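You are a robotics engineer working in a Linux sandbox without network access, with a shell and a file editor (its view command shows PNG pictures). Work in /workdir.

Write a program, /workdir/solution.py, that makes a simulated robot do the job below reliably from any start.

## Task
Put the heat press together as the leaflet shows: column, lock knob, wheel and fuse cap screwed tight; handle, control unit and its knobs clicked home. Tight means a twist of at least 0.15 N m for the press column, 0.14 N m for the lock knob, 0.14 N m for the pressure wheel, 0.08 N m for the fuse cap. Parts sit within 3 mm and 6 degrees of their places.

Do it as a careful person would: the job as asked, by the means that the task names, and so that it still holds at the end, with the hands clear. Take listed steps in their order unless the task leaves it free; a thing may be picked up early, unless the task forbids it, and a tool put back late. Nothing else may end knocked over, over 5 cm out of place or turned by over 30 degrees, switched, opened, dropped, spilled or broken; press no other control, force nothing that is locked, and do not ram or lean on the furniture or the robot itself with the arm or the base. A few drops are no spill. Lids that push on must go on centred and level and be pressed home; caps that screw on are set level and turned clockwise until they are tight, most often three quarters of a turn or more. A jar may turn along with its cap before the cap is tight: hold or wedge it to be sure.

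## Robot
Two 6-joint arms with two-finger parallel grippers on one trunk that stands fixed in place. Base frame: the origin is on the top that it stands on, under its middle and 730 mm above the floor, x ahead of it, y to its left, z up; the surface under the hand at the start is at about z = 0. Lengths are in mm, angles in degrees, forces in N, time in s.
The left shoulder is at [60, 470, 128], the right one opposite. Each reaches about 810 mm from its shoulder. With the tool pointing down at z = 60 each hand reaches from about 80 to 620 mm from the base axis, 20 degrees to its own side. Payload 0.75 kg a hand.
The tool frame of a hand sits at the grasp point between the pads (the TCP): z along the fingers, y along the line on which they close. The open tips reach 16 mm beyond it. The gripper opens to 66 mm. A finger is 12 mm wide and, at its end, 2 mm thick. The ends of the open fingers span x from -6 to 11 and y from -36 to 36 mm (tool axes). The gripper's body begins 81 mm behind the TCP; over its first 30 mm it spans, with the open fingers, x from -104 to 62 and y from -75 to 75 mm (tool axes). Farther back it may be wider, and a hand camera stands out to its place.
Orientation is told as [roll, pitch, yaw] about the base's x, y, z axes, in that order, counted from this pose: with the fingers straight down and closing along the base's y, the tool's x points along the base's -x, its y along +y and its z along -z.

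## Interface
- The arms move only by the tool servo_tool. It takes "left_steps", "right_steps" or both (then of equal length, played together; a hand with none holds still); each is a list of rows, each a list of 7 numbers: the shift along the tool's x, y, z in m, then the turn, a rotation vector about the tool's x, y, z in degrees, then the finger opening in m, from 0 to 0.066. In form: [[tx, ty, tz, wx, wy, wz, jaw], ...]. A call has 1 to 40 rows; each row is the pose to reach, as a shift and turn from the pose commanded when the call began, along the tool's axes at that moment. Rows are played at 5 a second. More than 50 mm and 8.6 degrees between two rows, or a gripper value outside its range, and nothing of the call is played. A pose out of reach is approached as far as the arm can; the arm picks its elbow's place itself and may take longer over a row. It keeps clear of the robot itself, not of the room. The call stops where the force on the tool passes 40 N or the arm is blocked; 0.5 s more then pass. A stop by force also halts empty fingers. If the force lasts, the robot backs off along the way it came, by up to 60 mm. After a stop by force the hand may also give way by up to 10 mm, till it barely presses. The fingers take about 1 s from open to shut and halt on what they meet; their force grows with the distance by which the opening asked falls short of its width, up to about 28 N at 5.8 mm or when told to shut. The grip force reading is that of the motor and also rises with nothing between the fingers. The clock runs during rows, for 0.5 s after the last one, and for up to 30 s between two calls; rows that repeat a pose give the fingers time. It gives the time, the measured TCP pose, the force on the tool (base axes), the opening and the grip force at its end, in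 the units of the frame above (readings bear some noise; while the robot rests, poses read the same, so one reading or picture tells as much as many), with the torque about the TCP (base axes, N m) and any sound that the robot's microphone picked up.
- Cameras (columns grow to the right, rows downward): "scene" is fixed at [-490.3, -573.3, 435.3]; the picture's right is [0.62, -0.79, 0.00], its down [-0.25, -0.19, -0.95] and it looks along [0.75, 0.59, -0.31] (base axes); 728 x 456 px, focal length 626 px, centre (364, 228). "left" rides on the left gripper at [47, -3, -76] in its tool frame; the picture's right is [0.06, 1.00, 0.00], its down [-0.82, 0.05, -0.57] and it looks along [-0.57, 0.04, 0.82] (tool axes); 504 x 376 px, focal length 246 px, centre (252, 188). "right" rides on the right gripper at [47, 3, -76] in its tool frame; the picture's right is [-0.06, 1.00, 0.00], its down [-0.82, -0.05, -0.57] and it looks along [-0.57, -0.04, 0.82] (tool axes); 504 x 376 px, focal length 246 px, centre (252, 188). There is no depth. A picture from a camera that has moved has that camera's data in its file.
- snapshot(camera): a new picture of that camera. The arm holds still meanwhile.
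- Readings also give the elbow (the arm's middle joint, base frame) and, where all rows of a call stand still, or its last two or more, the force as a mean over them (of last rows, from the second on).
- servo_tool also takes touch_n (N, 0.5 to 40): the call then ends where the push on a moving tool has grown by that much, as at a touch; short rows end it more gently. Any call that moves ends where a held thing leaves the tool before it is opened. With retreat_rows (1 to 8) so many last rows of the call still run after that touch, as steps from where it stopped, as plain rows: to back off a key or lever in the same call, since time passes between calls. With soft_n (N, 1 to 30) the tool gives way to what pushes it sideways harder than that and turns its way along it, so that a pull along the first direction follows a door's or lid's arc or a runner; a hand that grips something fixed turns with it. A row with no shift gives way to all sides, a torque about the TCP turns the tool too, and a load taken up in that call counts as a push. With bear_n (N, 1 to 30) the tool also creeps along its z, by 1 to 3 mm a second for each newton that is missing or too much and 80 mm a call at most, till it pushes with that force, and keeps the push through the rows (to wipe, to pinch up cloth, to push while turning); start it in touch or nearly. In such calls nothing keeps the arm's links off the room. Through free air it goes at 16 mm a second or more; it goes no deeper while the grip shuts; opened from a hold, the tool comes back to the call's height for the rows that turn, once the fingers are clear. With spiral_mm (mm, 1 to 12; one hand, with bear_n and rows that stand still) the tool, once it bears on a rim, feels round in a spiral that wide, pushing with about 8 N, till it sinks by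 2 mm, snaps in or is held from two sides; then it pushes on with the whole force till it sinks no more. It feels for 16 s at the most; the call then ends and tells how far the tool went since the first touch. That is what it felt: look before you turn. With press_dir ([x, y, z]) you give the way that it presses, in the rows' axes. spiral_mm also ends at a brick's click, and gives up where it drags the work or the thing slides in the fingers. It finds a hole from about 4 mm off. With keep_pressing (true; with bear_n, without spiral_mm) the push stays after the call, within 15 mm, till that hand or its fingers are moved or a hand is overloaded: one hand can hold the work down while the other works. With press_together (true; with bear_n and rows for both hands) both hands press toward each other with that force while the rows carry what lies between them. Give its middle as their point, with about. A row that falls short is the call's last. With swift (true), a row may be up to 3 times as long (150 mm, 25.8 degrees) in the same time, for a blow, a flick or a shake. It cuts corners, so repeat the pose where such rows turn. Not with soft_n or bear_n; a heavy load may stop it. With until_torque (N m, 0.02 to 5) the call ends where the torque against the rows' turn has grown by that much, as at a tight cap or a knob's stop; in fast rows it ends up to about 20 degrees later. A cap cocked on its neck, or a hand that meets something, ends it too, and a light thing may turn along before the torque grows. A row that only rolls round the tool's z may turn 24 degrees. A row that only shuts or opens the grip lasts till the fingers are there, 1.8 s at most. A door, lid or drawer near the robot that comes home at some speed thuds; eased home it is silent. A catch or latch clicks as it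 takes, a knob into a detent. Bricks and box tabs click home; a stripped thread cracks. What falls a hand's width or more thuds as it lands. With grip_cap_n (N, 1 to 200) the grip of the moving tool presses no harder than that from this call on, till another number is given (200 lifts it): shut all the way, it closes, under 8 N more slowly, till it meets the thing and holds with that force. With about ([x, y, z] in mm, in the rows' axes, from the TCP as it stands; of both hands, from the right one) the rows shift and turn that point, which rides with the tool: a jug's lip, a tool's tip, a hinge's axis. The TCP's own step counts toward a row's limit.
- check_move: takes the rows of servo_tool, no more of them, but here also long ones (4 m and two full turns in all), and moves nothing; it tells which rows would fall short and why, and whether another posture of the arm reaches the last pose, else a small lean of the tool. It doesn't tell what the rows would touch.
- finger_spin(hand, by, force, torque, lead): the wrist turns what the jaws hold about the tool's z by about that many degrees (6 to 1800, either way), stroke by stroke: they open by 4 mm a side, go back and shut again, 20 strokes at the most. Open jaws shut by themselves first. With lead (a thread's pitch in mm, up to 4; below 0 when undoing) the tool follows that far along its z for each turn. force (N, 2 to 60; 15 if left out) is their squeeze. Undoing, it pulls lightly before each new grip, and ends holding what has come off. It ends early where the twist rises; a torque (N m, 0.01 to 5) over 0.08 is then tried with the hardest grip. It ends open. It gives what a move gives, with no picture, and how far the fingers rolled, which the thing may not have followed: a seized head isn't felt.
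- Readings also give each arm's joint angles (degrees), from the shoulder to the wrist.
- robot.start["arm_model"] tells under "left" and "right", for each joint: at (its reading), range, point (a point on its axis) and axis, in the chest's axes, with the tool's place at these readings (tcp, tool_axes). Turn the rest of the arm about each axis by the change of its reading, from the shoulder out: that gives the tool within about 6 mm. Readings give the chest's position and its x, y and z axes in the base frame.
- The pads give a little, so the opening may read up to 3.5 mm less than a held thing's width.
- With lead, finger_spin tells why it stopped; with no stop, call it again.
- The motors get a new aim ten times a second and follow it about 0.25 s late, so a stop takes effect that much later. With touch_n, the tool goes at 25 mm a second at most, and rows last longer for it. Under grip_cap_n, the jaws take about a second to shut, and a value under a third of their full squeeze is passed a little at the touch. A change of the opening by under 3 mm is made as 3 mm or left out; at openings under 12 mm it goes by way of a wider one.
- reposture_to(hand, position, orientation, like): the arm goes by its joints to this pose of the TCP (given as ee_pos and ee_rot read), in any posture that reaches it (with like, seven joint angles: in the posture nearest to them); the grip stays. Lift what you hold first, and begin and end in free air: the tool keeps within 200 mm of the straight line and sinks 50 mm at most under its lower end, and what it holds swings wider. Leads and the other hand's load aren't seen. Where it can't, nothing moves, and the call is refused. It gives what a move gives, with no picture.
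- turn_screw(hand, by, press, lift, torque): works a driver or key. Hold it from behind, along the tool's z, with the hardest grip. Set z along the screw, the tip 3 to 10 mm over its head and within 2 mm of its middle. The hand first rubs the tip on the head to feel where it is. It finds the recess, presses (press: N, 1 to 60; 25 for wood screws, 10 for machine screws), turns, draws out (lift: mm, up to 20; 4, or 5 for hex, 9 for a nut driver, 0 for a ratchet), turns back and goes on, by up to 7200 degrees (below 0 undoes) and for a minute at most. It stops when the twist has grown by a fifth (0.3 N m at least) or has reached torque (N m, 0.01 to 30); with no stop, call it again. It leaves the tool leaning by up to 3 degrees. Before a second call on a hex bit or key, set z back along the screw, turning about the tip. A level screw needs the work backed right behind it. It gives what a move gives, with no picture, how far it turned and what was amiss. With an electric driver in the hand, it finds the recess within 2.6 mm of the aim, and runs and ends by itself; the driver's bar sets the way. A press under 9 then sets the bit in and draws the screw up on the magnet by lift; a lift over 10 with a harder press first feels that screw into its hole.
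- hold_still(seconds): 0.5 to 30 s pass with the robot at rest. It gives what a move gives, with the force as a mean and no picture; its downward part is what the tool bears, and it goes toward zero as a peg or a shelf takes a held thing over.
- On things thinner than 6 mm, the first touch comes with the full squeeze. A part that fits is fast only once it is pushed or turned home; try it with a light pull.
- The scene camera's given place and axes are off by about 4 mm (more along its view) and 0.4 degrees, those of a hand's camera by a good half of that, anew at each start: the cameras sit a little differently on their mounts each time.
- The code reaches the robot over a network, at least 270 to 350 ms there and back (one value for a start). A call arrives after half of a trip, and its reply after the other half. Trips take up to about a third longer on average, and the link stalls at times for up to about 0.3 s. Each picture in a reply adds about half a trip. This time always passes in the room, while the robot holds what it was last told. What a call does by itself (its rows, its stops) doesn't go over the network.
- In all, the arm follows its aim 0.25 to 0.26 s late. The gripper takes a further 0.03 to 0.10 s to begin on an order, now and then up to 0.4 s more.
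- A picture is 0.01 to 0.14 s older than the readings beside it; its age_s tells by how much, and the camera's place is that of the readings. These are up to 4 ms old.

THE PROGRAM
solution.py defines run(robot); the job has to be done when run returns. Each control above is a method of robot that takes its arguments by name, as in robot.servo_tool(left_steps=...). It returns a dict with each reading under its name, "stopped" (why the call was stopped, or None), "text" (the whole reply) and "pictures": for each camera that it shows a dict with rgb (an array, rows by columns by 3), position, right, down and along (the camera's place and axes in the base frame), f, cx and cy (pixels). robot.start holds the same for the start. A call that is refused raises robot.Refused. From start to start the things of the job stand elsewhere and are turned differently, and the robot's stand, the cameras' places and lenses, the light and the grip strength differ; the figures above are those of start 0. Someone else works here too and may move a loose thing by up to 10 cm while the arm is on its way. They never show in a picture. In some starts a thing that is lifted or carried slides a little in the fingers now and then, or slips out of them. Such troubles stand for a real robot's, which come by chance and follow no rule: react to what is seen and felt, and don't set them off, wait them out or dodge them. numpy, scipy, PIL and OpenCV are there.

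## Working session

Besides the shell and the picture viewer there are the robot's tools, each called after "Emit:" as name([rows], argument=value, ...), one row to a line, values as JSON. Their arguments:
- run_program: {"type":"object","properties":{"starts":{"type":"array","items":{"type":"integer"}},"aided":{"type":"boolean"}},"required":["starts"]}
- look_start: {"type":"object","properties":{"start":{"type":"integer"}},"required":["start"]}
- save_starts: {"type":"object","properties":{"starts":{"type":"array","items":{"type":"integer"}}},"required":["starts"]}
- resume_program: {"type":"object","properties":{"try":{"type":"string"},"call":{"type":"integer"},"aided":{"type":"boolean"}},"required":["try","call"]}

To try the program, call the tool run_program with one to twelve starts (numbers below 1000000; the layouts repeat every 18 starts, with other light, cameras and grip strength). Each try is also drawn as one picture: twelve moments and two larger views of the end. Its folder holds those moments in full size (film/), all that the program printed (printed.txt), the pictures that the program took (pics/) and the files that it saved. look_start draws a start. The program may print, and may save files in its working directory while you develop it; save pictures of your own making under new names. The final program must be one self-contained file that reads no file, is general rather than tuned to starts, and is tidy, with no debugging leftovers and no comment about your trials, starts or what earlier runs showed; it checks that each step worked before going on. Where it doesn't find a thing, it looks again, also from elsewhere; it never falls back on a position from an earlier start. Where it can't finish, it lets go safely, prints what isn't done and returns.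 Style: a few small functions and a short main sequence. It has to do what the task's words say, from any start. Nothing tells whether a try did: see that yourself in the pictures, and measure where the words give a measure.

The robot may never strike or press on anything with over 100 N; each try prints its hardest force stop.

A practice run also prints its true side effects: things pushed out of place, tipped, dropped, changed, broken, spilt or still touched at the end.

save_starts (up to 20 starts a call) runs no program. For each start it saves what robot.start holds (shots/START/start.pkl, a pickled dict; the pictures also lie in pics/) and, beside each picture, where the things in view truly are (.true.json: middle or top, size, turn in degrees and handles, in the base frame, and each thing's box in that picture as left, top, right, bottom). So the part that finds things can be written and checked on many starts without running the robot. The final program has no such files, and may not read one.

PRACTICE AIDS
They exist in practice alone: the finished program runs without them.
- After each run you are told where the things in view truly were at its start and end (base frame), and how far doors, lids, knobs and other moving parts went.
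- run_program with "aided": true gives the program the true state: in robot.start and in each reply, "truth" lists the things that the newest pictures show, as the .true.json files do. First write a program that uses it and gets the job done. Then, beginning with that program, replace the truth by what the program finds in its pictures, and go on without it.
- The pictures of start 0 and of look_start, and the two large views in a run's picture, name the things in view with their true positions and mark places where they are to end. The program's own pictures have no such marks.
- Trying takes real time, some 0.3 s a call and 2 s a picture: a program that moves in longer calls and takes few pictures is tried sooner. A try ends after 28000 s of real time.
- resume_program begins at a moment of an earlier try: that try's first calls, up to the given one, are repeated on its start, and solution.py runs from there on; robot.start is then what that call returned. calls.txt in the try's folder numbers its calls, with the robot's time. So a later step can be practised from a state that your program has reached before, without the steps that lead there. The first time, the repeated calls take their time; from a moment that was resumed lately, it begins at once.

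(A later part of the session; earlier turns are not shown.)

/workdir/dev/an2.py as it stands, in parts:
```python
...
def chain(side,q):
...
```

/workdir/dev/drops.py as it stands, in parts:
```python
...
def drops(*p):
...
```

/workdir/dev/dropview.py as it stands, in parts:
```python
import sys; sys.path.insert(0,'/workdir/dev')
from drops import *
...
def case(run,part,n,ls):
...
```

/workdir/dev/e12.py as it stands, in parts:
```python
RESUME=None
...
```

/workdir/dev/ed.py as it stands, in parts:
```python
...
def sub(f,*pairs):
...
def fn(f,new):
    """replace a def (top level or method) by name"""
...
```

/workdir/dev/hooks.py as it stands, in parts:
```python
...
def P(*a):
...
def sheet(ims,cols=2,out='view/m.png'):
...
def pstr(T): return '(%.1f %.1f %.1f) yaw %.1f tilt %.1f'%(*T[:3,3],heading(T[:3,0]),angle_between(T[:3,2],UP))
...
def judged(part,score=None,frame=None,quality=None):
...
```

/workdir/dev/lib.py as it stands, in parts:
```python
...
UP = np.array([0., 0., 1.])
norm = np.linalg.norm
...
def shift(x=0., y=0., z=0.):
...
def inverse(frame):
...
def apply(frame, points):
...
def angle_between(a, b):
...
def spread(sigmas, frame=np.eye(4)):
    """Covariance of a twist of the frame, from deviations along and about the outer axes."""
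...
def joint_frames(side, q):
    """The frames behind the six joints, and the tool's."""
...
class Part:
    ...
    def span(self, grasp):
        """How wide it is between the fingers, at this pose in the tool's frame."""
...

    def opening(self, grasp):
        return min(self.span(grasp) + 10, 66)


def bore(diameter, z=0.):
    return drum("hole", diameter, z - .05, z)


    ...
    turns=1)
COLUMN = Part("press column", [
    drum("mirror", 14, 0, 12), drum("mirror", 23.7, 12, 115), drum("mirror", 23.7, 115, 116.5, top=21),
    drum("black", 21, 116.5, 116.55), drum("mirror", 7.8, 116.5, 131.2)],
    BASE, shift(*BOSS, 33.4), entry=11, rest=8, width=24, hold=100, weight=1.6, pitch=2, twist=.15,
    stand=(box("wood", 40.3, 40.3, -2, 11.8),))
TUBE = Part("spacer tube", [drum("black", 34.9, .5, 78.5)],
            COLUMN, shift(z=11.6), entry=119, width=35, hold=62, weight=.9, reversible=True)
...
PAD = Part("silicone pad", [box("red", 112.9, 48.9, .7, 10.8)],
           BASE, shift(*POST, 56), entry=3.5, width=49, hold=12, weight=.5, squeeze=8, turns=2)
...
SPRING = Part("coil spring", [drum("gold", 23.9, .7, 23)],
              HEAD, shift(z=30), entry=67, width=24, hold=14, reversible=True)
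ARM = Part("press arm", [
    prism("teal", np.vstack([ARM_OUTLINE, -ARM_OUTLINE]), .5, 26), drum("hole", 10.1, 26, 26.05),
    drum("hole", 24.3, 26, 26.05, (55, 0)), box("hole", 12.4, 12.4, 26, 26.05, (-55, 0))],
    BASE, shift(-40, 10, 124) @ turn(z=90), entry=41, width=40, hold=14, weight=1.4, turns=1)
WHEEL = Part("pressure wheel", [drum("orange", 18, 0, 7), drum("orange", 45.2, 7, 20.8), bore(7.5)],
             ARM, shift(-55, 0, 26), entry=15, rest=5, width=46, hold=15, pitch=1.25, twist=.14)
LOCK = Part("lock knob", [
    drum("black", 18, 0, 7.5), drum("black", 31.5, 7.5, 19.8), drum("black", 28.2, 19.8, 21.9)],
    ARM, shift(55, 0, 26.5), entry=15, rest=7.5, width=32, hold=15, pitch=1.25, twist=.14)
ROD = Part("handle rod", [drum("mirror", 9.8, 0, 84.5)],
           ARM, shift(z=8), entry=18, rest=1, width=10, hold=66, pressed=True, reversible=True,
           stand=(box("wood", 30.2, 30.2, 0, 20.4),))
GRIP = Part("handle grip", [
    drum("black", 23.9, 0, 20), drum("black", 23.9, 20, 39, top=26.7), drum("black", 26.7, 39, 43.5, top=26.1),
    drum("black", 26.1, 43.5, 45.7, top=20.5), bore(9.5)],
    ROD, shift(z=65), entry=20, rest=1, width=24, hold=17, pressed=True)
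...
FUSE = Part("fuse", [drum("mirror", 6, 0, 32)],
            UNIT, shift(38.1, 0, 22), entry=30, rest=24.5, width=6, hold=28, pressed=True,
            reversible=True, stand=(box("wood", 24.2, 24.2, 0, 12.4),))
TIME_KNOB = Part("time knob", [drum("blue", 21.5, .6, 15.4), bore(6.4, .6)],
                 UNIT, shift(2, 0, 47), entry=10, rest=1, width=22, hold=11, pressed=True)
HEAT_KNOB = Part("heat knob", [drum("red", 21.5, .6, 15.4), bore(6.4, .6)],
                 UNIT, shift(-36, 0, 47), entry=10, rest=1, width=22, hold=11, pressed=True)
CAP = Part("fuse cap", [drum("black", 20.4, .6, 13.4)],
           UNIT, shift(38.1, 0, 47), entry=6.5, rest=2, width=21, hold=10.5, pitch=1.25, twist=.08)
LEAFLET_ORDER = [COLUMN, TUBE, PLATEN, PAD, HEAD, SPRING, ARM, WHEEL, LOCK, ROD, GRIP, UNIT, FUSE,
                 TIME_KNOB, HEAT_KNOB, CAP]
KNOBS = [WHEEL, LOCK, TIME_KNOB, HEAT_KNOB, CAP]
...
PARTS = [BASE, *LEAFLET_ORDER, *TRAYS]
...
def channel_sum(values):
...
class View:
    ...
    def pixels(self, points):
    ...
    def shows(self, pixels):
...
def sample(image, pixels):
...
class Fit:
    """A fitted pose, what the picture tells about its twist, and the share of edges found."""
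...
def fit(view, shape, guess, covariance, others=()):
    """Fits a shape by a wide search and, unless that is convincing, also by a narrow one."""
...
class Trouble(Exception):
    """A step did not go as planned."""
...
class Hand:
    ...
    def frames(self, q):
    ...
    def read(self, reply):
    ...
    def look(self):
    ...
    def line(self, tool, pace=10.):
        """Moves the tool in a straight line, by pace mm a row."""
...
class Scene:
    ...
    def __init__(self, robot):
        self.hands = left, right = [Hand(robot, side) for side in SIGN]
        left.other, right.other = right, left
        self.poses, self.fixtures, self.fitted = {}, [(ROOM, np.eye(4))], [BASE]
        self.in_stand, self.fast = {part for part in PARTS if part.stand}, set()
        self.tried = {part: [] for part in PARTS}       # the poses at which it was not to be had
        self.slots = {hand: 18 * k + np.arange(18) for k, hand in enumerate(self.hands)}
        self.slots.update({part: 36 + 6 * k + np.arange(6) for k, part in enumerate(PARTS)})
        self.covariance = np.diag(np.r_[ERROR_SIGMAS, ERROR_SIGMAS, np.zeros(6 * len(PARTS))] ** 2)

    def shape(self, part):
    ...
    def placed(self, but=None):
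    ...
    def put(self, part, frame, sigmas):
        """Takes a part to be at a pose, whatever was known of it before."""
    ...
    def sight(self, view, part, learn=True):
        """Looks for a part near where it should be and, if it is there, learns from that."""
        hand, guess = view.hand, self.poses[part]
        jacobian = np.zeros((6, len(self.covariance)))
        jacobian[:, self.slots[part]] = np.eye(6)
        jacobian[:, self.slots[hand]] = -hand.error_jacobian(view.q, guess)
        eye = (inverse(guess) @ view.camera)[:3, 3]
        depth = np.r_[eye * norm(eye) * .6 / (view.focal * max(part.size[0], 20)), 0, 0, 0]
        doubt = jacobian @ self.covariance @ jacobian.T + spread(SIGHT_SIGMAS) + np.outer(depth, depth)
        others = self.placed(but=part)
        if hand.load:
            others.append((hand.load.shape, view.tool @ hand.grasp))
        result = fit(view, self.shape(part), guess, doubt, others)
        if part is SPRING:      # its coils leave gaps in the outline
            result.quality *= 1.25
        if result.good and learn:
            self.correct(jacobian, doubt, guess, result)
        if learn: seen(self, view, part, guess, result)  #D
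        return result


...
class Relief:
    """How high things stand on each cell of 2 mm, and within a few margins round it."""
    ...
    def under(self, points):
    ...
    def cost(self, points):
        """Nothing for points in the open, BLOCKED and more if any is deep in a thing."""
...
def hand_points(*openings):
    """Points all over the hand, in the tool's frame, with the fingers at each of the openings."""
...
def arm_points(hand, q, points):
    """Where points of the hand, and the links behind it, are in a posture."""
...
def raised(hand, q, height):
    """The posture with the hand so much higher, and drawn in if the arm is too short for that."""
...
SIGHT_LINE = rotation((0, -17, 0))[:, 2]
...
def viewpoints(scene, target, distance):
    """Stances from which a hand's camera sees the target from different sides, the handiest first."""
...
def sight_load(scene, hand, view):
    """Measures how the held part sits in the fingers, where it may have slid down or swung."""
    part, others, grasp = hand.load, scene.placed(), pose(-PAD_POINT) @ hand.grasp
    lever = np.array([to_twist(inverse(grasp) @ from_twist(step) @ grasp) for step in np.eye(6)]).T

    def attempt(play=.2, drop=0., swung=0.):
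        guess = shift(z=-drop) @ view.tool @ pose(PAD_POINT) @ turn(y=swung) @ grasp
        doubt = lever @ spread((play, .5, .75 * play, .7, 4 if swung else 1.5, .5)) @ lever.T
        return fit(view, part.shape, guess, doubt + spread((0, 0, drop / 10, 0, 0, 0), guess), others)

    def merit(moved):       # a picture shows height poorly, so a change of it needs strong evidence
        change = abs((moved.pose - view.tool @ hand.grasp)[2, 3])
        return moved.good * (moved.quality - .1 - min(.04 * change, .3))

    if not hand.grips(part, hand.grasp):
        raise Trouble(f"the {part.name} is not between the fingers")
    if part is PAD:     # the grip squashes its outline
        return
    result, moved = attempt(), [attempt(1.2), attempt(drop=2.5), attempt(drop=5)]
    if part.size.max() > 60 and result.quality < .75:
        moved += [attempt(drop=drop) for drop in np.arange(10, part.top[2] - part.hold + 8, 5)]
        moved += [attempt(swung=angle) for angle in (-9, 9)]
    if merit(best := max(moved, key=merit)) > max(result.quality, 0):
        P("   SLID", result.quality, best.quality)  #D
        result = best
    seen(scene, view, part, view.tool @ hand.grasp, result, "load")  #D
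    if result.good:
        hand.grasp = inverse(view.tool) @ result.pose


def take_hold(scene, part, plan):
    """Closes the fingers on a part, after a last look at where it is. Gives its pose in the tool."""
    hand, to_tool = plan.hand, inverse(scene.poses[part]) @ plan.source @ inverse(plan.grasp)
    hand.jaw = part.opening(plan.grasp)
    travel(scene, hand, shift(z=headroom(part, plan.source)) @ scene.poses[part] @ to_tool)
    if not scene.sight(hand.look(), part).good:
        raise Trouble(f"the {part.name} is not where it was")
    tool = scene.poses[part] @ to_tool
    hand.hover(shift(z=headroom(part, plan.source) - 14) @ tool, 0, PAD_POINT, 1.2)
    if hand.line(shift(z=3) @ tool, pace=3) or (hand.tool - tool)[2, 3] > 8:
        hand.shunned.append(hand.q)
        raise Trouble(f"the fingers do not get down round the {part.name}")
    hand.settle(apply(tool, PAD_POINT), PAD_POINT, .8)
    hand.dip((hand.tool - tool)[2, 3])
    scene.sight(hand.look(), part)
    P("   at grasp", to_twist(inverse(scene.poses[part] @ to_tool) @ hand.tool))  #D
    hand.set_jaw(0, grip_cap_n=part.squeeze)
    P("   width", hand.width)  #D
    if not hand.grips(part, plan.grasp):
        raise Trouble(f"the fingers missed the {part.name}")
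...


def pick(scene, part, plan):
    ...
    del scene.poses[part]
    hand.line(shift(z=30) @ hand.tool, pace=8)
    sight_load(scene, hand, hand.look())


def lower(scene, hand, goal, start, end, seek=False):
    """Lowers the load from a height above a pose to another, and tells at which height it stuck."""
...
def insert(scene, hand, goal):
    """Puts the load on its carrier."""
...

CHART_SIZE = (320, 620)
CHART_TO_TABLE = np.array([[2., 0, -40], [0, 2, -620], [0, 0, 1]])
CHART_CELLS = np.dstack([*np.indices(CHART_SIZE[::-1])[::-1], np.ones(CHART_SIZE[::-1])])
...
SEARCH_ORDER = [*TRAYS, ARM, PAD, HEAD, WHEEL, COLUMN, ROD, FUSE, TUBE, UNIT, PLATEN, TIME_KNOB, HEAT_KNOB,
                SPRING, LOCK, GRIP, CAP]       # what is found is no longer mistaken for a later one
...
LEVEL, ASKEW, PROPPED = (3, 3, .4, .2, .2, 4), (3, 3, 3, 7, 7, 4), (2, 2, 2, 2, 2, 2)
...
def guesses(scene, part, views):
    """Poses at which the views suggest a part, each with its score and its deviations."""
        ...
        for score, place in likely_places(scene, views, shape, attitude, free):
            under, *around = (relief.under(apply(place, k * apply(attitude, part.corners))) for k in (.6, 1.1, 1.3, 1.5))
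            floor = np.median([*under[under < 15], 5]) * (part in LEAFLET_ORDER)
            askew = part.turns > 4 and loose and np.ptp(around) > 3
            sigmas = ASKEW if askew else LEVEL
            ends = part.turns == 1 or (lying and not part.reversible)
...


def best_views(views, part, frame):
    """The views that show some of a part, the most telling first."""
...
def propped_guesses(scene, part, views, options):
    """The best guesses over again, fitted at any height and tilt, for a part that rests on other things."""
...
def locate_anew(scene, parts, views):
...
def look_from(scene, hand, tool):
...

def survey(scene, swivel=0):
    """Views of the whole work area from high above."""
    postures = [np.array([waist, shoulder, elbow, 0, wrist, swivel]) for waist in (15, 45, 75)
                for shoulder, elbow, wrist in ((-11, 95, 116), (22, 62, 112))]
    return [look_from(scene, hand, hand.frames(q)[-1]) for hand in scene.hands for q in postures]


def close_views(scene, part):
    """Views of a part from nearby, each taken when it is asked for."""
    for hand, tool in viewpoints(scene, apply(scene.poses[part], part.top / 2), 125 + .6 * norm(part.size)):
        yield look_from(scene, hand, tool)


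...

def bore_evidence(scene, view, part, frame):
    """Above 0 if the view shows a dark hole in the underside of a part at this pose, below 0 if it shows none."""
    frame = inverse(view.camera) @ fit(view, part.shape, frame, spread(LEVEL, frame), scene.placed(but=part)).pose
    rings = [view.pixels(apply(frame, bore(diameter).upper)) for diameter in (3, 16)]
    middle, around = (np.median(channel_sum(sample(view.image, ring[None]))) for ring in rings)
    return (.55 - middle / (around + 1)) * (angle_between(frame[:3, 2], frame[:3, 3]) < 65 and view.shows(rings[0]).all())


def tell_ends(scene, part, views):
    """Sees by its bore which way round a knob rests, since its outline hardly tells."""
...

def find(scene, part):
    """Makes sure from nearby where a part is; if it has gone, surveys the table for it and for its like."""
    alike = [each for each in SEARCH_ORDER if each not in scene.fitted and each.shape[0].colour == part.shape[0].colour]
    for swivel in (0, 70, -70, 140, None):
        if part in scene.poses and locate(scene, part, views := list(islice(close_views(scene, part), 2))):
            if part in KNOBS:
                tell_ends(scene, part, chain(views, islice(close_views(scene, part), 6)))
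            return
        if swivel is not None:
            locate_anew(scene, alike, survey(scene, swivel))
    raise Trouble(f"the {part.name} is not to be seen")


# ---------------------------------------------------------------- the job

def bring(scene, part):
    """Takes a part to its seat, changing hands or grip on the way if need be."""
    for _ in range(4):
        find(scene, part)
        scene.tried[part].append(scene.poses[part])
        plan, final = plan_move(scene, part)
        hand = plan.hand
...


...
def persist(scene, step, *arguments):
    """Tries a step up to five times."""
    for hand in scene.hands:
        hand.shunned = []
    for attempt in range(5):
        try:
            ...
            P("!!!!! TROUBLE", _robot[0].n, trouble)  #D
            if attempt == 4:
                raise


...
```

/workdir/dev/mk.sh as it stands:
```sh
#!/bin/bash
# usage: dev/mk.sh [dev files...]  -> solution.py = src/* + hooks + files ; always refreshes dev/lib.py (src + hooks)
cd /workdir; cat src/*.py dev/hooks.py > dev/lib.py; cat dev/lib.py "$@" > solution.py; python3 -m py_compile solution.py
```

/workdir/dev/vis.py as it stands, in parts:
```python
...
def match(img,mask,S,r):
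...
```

```bash
cd /workdir; awk '/DROP heat knob/{p=1} p' runs/047_start1217/out.txt | grep -v '^  File\|^    \|Traceback\|settle\|push\|see base\|see control' | cut -c1-150 | head -42; echo ======; awk '/DROP coil spring/{p=1} p' runs/047_start1217/out.txt | grep -v '^  File\|^    \|Traceback\|settle\|push\|see base\|see control' | cut -c1-150 | head -28
```

```text
!!!!! TROUBLE 1345 row 8 z 87 INJECTED DROP heat knob
!!!!! TROUBLE 1345 the right hand was stopped on its way
 1352 locate heat knob: 0.36 s0.62 q0.58 (404 -104) U0 | 0.15 s0.48 q0.32 (402 -106) L135 | 0.14 s0.48 q0.30 (402 -106) L-45
 1352 see heat knob q0.86 n42 d[-3.  -5.3  2.   0.1 -0.8 -0.3] err [-10.6  -0.4   2.2] tilt 180/0.8
   UPENDED -0.46328092
 1352 see heat knob q0.81 n47 d[ 0.2 -0.4  0.1  0.   0.  -0.3] err [-10.8  -0.7   1.6] tilt 180/179.2
##### heat knob right cost 875 lean 140 [163.85 -81.67  10.8 ]
 1378 see heat knob q0.79 n51 d[-0.2  0.  -0.2 -0.   0.  -0. ] err [-10.7  -0.7   1.6] tilt 180/179.2
 1387 see heat knob q0.69 n63 d[ 0.  -0.   0.1  0.   0.   0.2] err [-10.7  -0.7   1.6] tilt 180/179.2
   at grasp [ 3.88  1.62 -3.38  0.09  0.39  0.99]
   width 20.0
 1390 load heat knob q0.71 n44 d[ 0.  -0.1 -0.   0.  -0.   0. ] err [-10.6  -0.5   1.5] tilt 180/179.8
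 1392 load heat knob q0.91 n43 d[-0.1  0.   0.1  0.   0.3 -0. ] err [-9.7 -0.1  0.2] tilt 90/90.6
   dipped to -0.7/-4.0 [ 0.08  0.36 -0.71]
 1404 locate heat knob: 0.68 s0.95 q0.71 (158 -74) L-60 | 0.63 s0.95 q0.66 (158 -74) L120 | 0.43 s1.27 q0.34 (160 -74) U0
 1404 see heat knob q0.89 n44 d[-0.6  1.  -0.1 -1.  -0.   0. ] err [-10.2   0.3  -0.2] tilt 89/90.0
 1404 see heat knob q0.79 n42 d[ 1.7  0.1 -0.4  0.  -0.   0. ] err [-10.2   0.2  -0.2] tilt 89/90.0
##### heat knob right cost 110 lean 50 True
 1418 see heat knob q0.98 n56 d[-0.1  0.4  0.6  0.7 -0.  -0. ] err [-10.2   0.2  -0.2] tilt 89/90.0
 1424 see heat knob q0.99 n66 d[-0.3  0.1  0.5  0.5  0.   0. ] err [-10.2   0.2  -0.2] tilt 89/90.0
   at grasp [ 0.99 -0.21 -0.12  0.01  0.14 -0.31]
   width 20.2
 1427 load heat knob q0.97 n36 d[ 0.  -0.1  0.1 -0.1 -0.4  0. ] err [-10.4   0.5  -0.1] tilt 89/90.2
   SLID 0.0 0.9079598675124515
 1429 load heat knob q0.91 n32 d[-2.6  0.2  1.   0.   0.6 -0. ] err [-10.3  -0.1   3.2] tilt 180/0.6
   dipped to 11.5/3.0 [ 1.41  0.27 11.48]
   peck 0 stuck at 11.0 [ 1.42  0.27 12.48] [-6.9 -7.3 10.1]
 1444 load heat knob q0.85 n33 d[ 0.   0.2 -0.   0.  -0.1 -0. ] err [-10.2  -1.2   2.1] tilt 180/0.6
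   [1450 servo_tool t=2514.0] the right tool went since the first touch: [2.1, -12.0, -0.5]
   dipped to 7.9/5.0 [  3.98 -13.8    7.87]
   peck 1 stuck at 0.8 [11.21 -8.21  1.77] [ -7.  -12.3   5.7]
   [1460 servo_tool t=2533.3] stopped in row 3 (right hand): the force on the tool passed its limit at 40 N (the readings are from after the stop); th
 1466 see heat knob q0.88 n42 d[-0.3  0.1 -2.7 -0.2  0.4 -0. ] err [-10.6  -1.8   0.8] tilt 180/3.7
 1470 see heat knob q0.98 n41 d[-0.4  0.1  0.2 -0.4 -0.1  0. ] err [-10.2  -1.6   0.6] tilt 180/3.5
   seated? True [-10.55 -10.06  -0.29  -2.74   2.25   0.05] heat knob [450.0, -15.0, 67.0] yaw -139.0 tilt 180 z [59.0, 75.0] TRUE miss [ 2.5 -8.2  7.
!!!!! TROUBLE 1470 the heat knob does not sit in its place
 1478 locate heat knob: 0.27 s0.35 q0.76 (440 -17) U-71 | 0.03 s0.29 q0.12 (468 -58) U0
 1478 see heat knob q0.98 n41 d[-0.4 -0.5 -0.1 -2.   1.6  0.6] err [-10.4  -1.6   0.4] tilt 180/1.2
 1478 see heat knob q0.91 n43 d[-0.5  0.1 -0.5 -0.   0.6 -0.5] err [-10.5  -1.5   0.4] tilt 180/0.7
   UPENDED -0.42845565
 1478 see heat knob q0.82 n49 d[ 0.2  0.3 -0.   0.   0.   0.4] err [-10.3  -1.3  -0.2] tilt 180/179.3
##### heat knob right cost 567 lean 130 [163.85 -81.67  10.8 ]
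======
!!!!! TROUBLE 409 row 9 z 199 INJECTED DROP coil spring
!!!!! TROUBLE 409 the left hand was stopped on its way
 414 locate coil spring: 0.00 s0.35 q0.00 (319 54) U-46
 439 locate coil spring: 0.35 s0.77 q0.45 (230 456) U0 | 0.32 s0.55 q0.59 (228 458) L117 | 0.14 s0.77 q0.19 (227 457) U-0
 439 see coil spring q0.86 n18 d[ 0.3 -0.4  0.3  0.5 -1.1  0. ] err [-9.4 -2.4  0. ] tilt 90/88.9
 439 see coil spring q0.56 n19 d[ 3.9  0.1 -0.1 -1.2 -1.3 -0. ] err [-9.5 -2.9  0.8] tilt 90/87.6
 439 see coil spring q0.47 n7 d[-0.8  0.7 -0.3 -0.  -0.1  0.1] err [-9.5 -2.9  0.8] tilt 90/87.6
 444 locate coil spring: 0.38 s0.78 q0.48 (230 458) U0 | 0.33 s0.58 q0.58 (226 458) L130 | 0.25 s0.78 q0.32 (230 460) U0
 444 see coil spring q0.60 n53 d[ 1.8 -0.7  1.6  0.  -0.   0.1] err [-6.  -4.6  0.7] tilt 90/0.0
 444 see coil spring q0.47 n44 d[-0.5 -0.1  0.2  0.  -0.   0.2] err [-6.  -4.6  0.7] tilt 90/0.0
##### coil spring left cost 92 lean 20 True
 447 see coil spring q0.44 n65 d[ 0.4  0.2  0.2  0.  -0.   0.2] err [-6.  -4.6  0.7] tilt 90/0.0
!!!!! TROUBLE 447 the coil spring is not where it was
 454 locate coil spring: 0.31 s0.57 q0.54 (226 458) L130 | 0.27 s0.73 q0.37 (230 458) U0 | 0.18 s0.57 q0.31 (229 459) L124
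 454 see coil spring q0.76 n50 d[ 3.7 -0.4 -0.4  2.5 -1.7 -1. ] err [-11.1  -2.5  -2.2] tilt 90/88.3
 454 see coil spring q0.42 n41 d[ 0.9  0.1  0.4  0.2 -1.7 -0.1] err [-11.1  -2.5  -2.2] tilt 90/88.3
##### coil spring left cost 143 lean 40 True
 507 see coil spring q0.46 n61 d[-0.7 -1.2 -0.  -0.2  0.6  1.6] err [-11.1  -2.5  -2.2] tilt 90/88.3
!!!!! TROUBLE 507 the coil spring is not where it was
 514 locate coil spring: 0.20 s0.58 q0.35 (229 459) L123 | 0.20 s0.58 q0.34 (226 458) L130 | 0.19 s0.72 q0.27 (235 462) U1
 539 locate coil spring: 0.24 s0.72 q0.33 (228 456) U0 | 0.23 s0.53 q0.42 (226 458) L130 | 0.13 s0.53 q0.25 (227 455) L129
 565 locate coil spring: 0.23 s0.65 q0.35 (228 456) U0 | 0.18 s0.53 q0.34 (226 458) L130 | 0.06 s0.65 q0.10 (239 455) U-0
 591 locate coil spring: 0.18 s0.54 q0.34 (228 460) L130 | 0.12 s0.70 q0.17 (230 458) U0 | 0.03 s0.54 q0.05 (232 460) L128
 617 locate coil spring: 0.20 s0.62 q0.32 (234 454) U0 | 0.12 s0.50 q0.25 (228 458) L130 | 0.03 s0.62 q0.05 (234 455) U-0
!!!!! TROUBLE 617 the coil spring is not to be seen
 645 locate coil spring: 0.17 s0.71 q0.24 (228 456) U0 | 0.14 s0.53 q0.27 (225 451) L118 | 0.14 s0.53 q0.26 (226 458) L117
 671 locate coil spring: 0.20 s0.54 q0.37 (226 458) L130 | 0.15 s0.62 q0.24 (227 456) U0 | 0.10 s0.62 q0.17 (228 454) U0
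 697 locate coil spring: 0.21 s0.54 q0.38 (228 460) L130 | 0.10 s0.66 q0.15 (230 458) U0 | 0.08 s0.54 q0.16 (232 460) L130
```

```bash
cd /workdir
F='^  File\|^    \|Traceback\|settle\|push\|see base\|see control\|on its way'; awk '/DROP press column/{p=1} p' runs/047_start1080/out.txt | grep -v "$F" | sed 's/press column//' | cut -c1-130 | head -30; echo =====;  awk '/DROP press column/{p=1} p' runs/047_start1258/out.txt | grep -v "$F" | sed 's/press column//'| cut -c1-130 | head -20
cat > /tmp/v.py <<'E'
import sys; sys.path.insert(0,'/workdir/dev')
from dropview import *
ims=[]
for run,part,n,ls in drops('047'):
    if (run[-4:],part) not in [('1118',GRIP),('1138',CAP),('1099',FUSE),('1258',COLUMN),('1080',COLUMN),('1178',TIME_KNOB)]: continue
    sc,vs,c,t=case(run,part,n,ls)
    for v in vs[-2:]:
      p=apply(inverse(v.camera),c); u=v.pixels(p); h=max(part.size.max()*.7,25)*v.focal/p[2]
      im=cv2.warpAffine(np.clip(v.image*(2.5 if part in (GRIP,CAP) else 1),0,255).astype(np.uint8),np.array([[90/h,0,90-u[0]*90/h],[0,90/h,90-u[1]*90/h]]),(180,180),flags=cv2.INTER_CUBIC)
      cv2.putText(im,run[-4:]+' '+part.name,(2,10),0,.4,(255,0,0)); ims.append(im)
sheet(ims,6)
E
python3 /tmp/v.py
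```

```text
!!!!! TROUBLE 64 row 8 z 68 INJECTED DROP 
 71 locate : 0.44 s0.63 q0.69 (234 90) L12 | 0.36 s0.63 q0.57 (234 90) L-168 | 0.24 s0.63 q0.37 (237 84) L10
 71 see  q0.76 n77 d[ 5.  -1.6 -0.4  0.7  2.  -1.3] err [ 4.8  7.6 -3.7] tilt 90/92.0
 71 see  q0.46 n86 d[ 6.4 -0.7 -0.1 -0.5 -0.8 -0.1] err [ 4.8  7.6 -3.7] tilt 90/92.0
#####  left cost 136 lean 90 True
 85 see  q0.49 n125 d[ 2.  -2.7  2.   0.9  1.1 -0.2] err [ 4.8  7.6 -3.7] tilt 90/92.0
!!!!! TROUBLE 85 the  is not where it was
 92 locate : 0.31 s0.60 q0.51 (242 90) L9 | 0.27 s0.60 q0.44 (242 90) L-171 | 0.21 s0.60 q0.35 (229 84) L-169
 92 see  q0.66 n57 d[ 3.6 -4.6 -2.2  2.9  9.   0.1] err [ 11.3   1.5 -11.2] tilt 90/99.0
 92 see  q0.53 n119 d[ 7.1 -2.5  0.9 -5.  -6.6 -1.9] err [11.3  4.9 -7.5] tilt 90/92.4
#####  left cost 731 lean 50 True
 108 see  q0.56 n153 d[ 1.8  1.1 -4.7 -0.1 -0.1 -1.1] err [11.4  5.2 -7.3] tilt 90/92.4
 114 see  q0.18 n164 d[ 2.2 -0.1 -8.   0.  -1.1 -2.5] err [11.4  5.2 -7.3] tilt 90/92.4
   at grasp [-3.23  1.07 -6.14 -0.41 -0.11 -0.35]
   width 23.4
 117 load  q0.12 n215 d[ 0.4 -0.1 -0.  -0.1 -0.2  0. ] err [8.5 5.4 6.8] tilt 107/92.8
   dipped to -4.3/-3.0 [-0.75  1.13 -4.26]
   gauged -9.5591374609509
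 126 load  q0.07 n254 d[-1.4  0.4  0.1  0.1  0.8 -0.1] err [24.5  7.3 10.1] tilt 133/0.3
   dipped to -2.6/-3.0 [-0.58  0.99 -2.57]
   peck 0 stuck at -5.7 [0.01 1.04 2.31] [ 9.7 -8.6 -5.2]
 136 see  q0.03 n159 d[-1.  -0.1  8.3  0.7  0.7 -0. ] err [ 169.1 -168.7   89.8] tilt 90/0.4
 138 see  q0.08 n164 d[ 1.1  1.5 13.1  1.3  0.6  0. ] err [ 169.1 -168.5   89.8] tilt 90/0.4
 140 see  q0.07 n154 d[ 0.3  0.7  1.8 -0.5  0.2 -0. ] err [ 169.1 -168.6   89.8] tilt 90/0.4
 143 see  q0.17 n160 d[ 0.8  0.5  4.4 -0.6  0.1 -0. ] err [ 169.1 -168.6   89.8] tilt 90/0.4
   seated? False [ 0.18  1.01  2.31  0.33  0.14 -0.  ]  [41.0, 327.0, 12.0] yaw -67.0 tilt 90 z [-5.0, 28.0] TRUE miss [-236.9  17
!!!!! TROUBLE 143 the  does not sit in its place
 150 locate : 0.10 s0.19 q0.54 (252 12) L-171 | 0.08 s0.39 q0.22 (218 26) U0 | 0.07 s0.19 q0.37 (170 210) L12
 150 see  q0.75 n47 d[ 6.9 -0.8 -2.8 -0.2 -0.6  0.8] err [ 211.2 -311.7   10.5] tilt 90/89.4
 150 see  q0.45 n46 d[-4.   0.7  2.3 -3.2  5.1  1. ] err [ 211.2 -311.7   10.5] tilt 90/89.4
=====
!!!!! TROUBLE 67 row 4 z 75 INJECTED DROP 
 75 locate : 0.17 s0.42 q0.40 (474 6) L-117 | 0.16 s0.42 q0.39 (474 6) L63 | 0.16 s0.58 q0.29 (294 100) U0
 101 locate : 0.36 s0.89 q0.40 (352 -388) U0 | 0.23 s0.48 q0.48 (298 98) L-156 | 0.23 s0.48 q0.47 (298 98) L24
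 101 see  q0.59 n82 d[-0.8 -6.5 -1.9  0.2 -1.8  0.1] err [-180.   105.9   13.2] tilt 90/88.2
 101 see  q0.53 n80 d[ 3.4  0.8 -1.7 -0.5  2.3  1.6] err [-179.9  105.1   10. ] tilt 90/90.5
 101 see  q0.38 n68 d[ 5.1 -0.4 -5.  -0.7  3.2 -2.2] err [-179.9  105.1   10. ] tilt 90/90.5
 101 locate handle rod: 0.90 s1.10 q0.82 (464 -380) U0 | 0.19 s0.81 q0.23 (386 -376) U0
 101 see handle rod q0.94 n65 d[-0.3  0.9 -0.  -0.  -0.  -0.7] err [ 3.7  5.8 -0. ] tilt 0/0.0
 101 see handle rod q0.90 n39 d[ 0.3 -0.  -0.1  0.  -0.   0.2] err [3.8 5.8 0. ] tilt 0/0.0
 101 see handle rod q0.89 n43 d[ 0.8 -2.2 -2.6  0.  -0.  -0.1] err [3.6 5.6 0.1] tilt 0/0.0
 101 locate fuse: 0.88 s1.22 q0.73 (388 -378) U0
 101 see fuse q0.86 n41 d[ 1.3 -0.9  0.8 -0.  -0.  -0.4] err [4.  6.2 0.5] tilt 0/0.0
 101 see fuse q0.80 n14 d[ 2.6 -1.3 -3.8  0.  -0.   0. ] err [3.9 6.1 0.5] tilt 0/0.0
 101 see fuse q0.91 n34 d[ 1.2  0.3 -3.2 -0.   0.  -0. ] err [3.9 6.2 0.5] tilt 0/0.0
 101 locate lower platen: 0.57 s0.68 q0.84 (240 346) U90 | 0.14 s0.24 q0.60 (210 342) L180 | 0.10 s0.24 q0.42 (210 342) L-0
 101 see lower platen q0.83 n280 d[ 0.2  0.8  0.6 -0.  -0.  -0.3] err [ 7.5  4.3 -0.4] tilt 0/0.0
 101 see lower platen q0.96 n89 d[-0.1  0.1  2.4  0.  -0.   0. ] err [ 7.5  4.3 -0.4] tilt 0/0.0
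 101 see lower platen q0.88 n252 d[ 1.  -0.1  3.2  0.   0.   0. ] err [ 7.5  4.4 -0.4] tilt 0/0.0
 107 locate : 0.17 s0.33 q0.52 (462 -6) L60 | 0.15 s0.33 q0.47 (462 -6) L-120 | 0.15 s0.35 q0.42 (298 102) L-156
 107 see  q0.53 n72 d[ 6.9 -7.6 -1.8  3.4 -2.8 -0.8] err [-10.6  -4.1   2.1] tilt 90/87.2
```

View /workdir/view/m.png

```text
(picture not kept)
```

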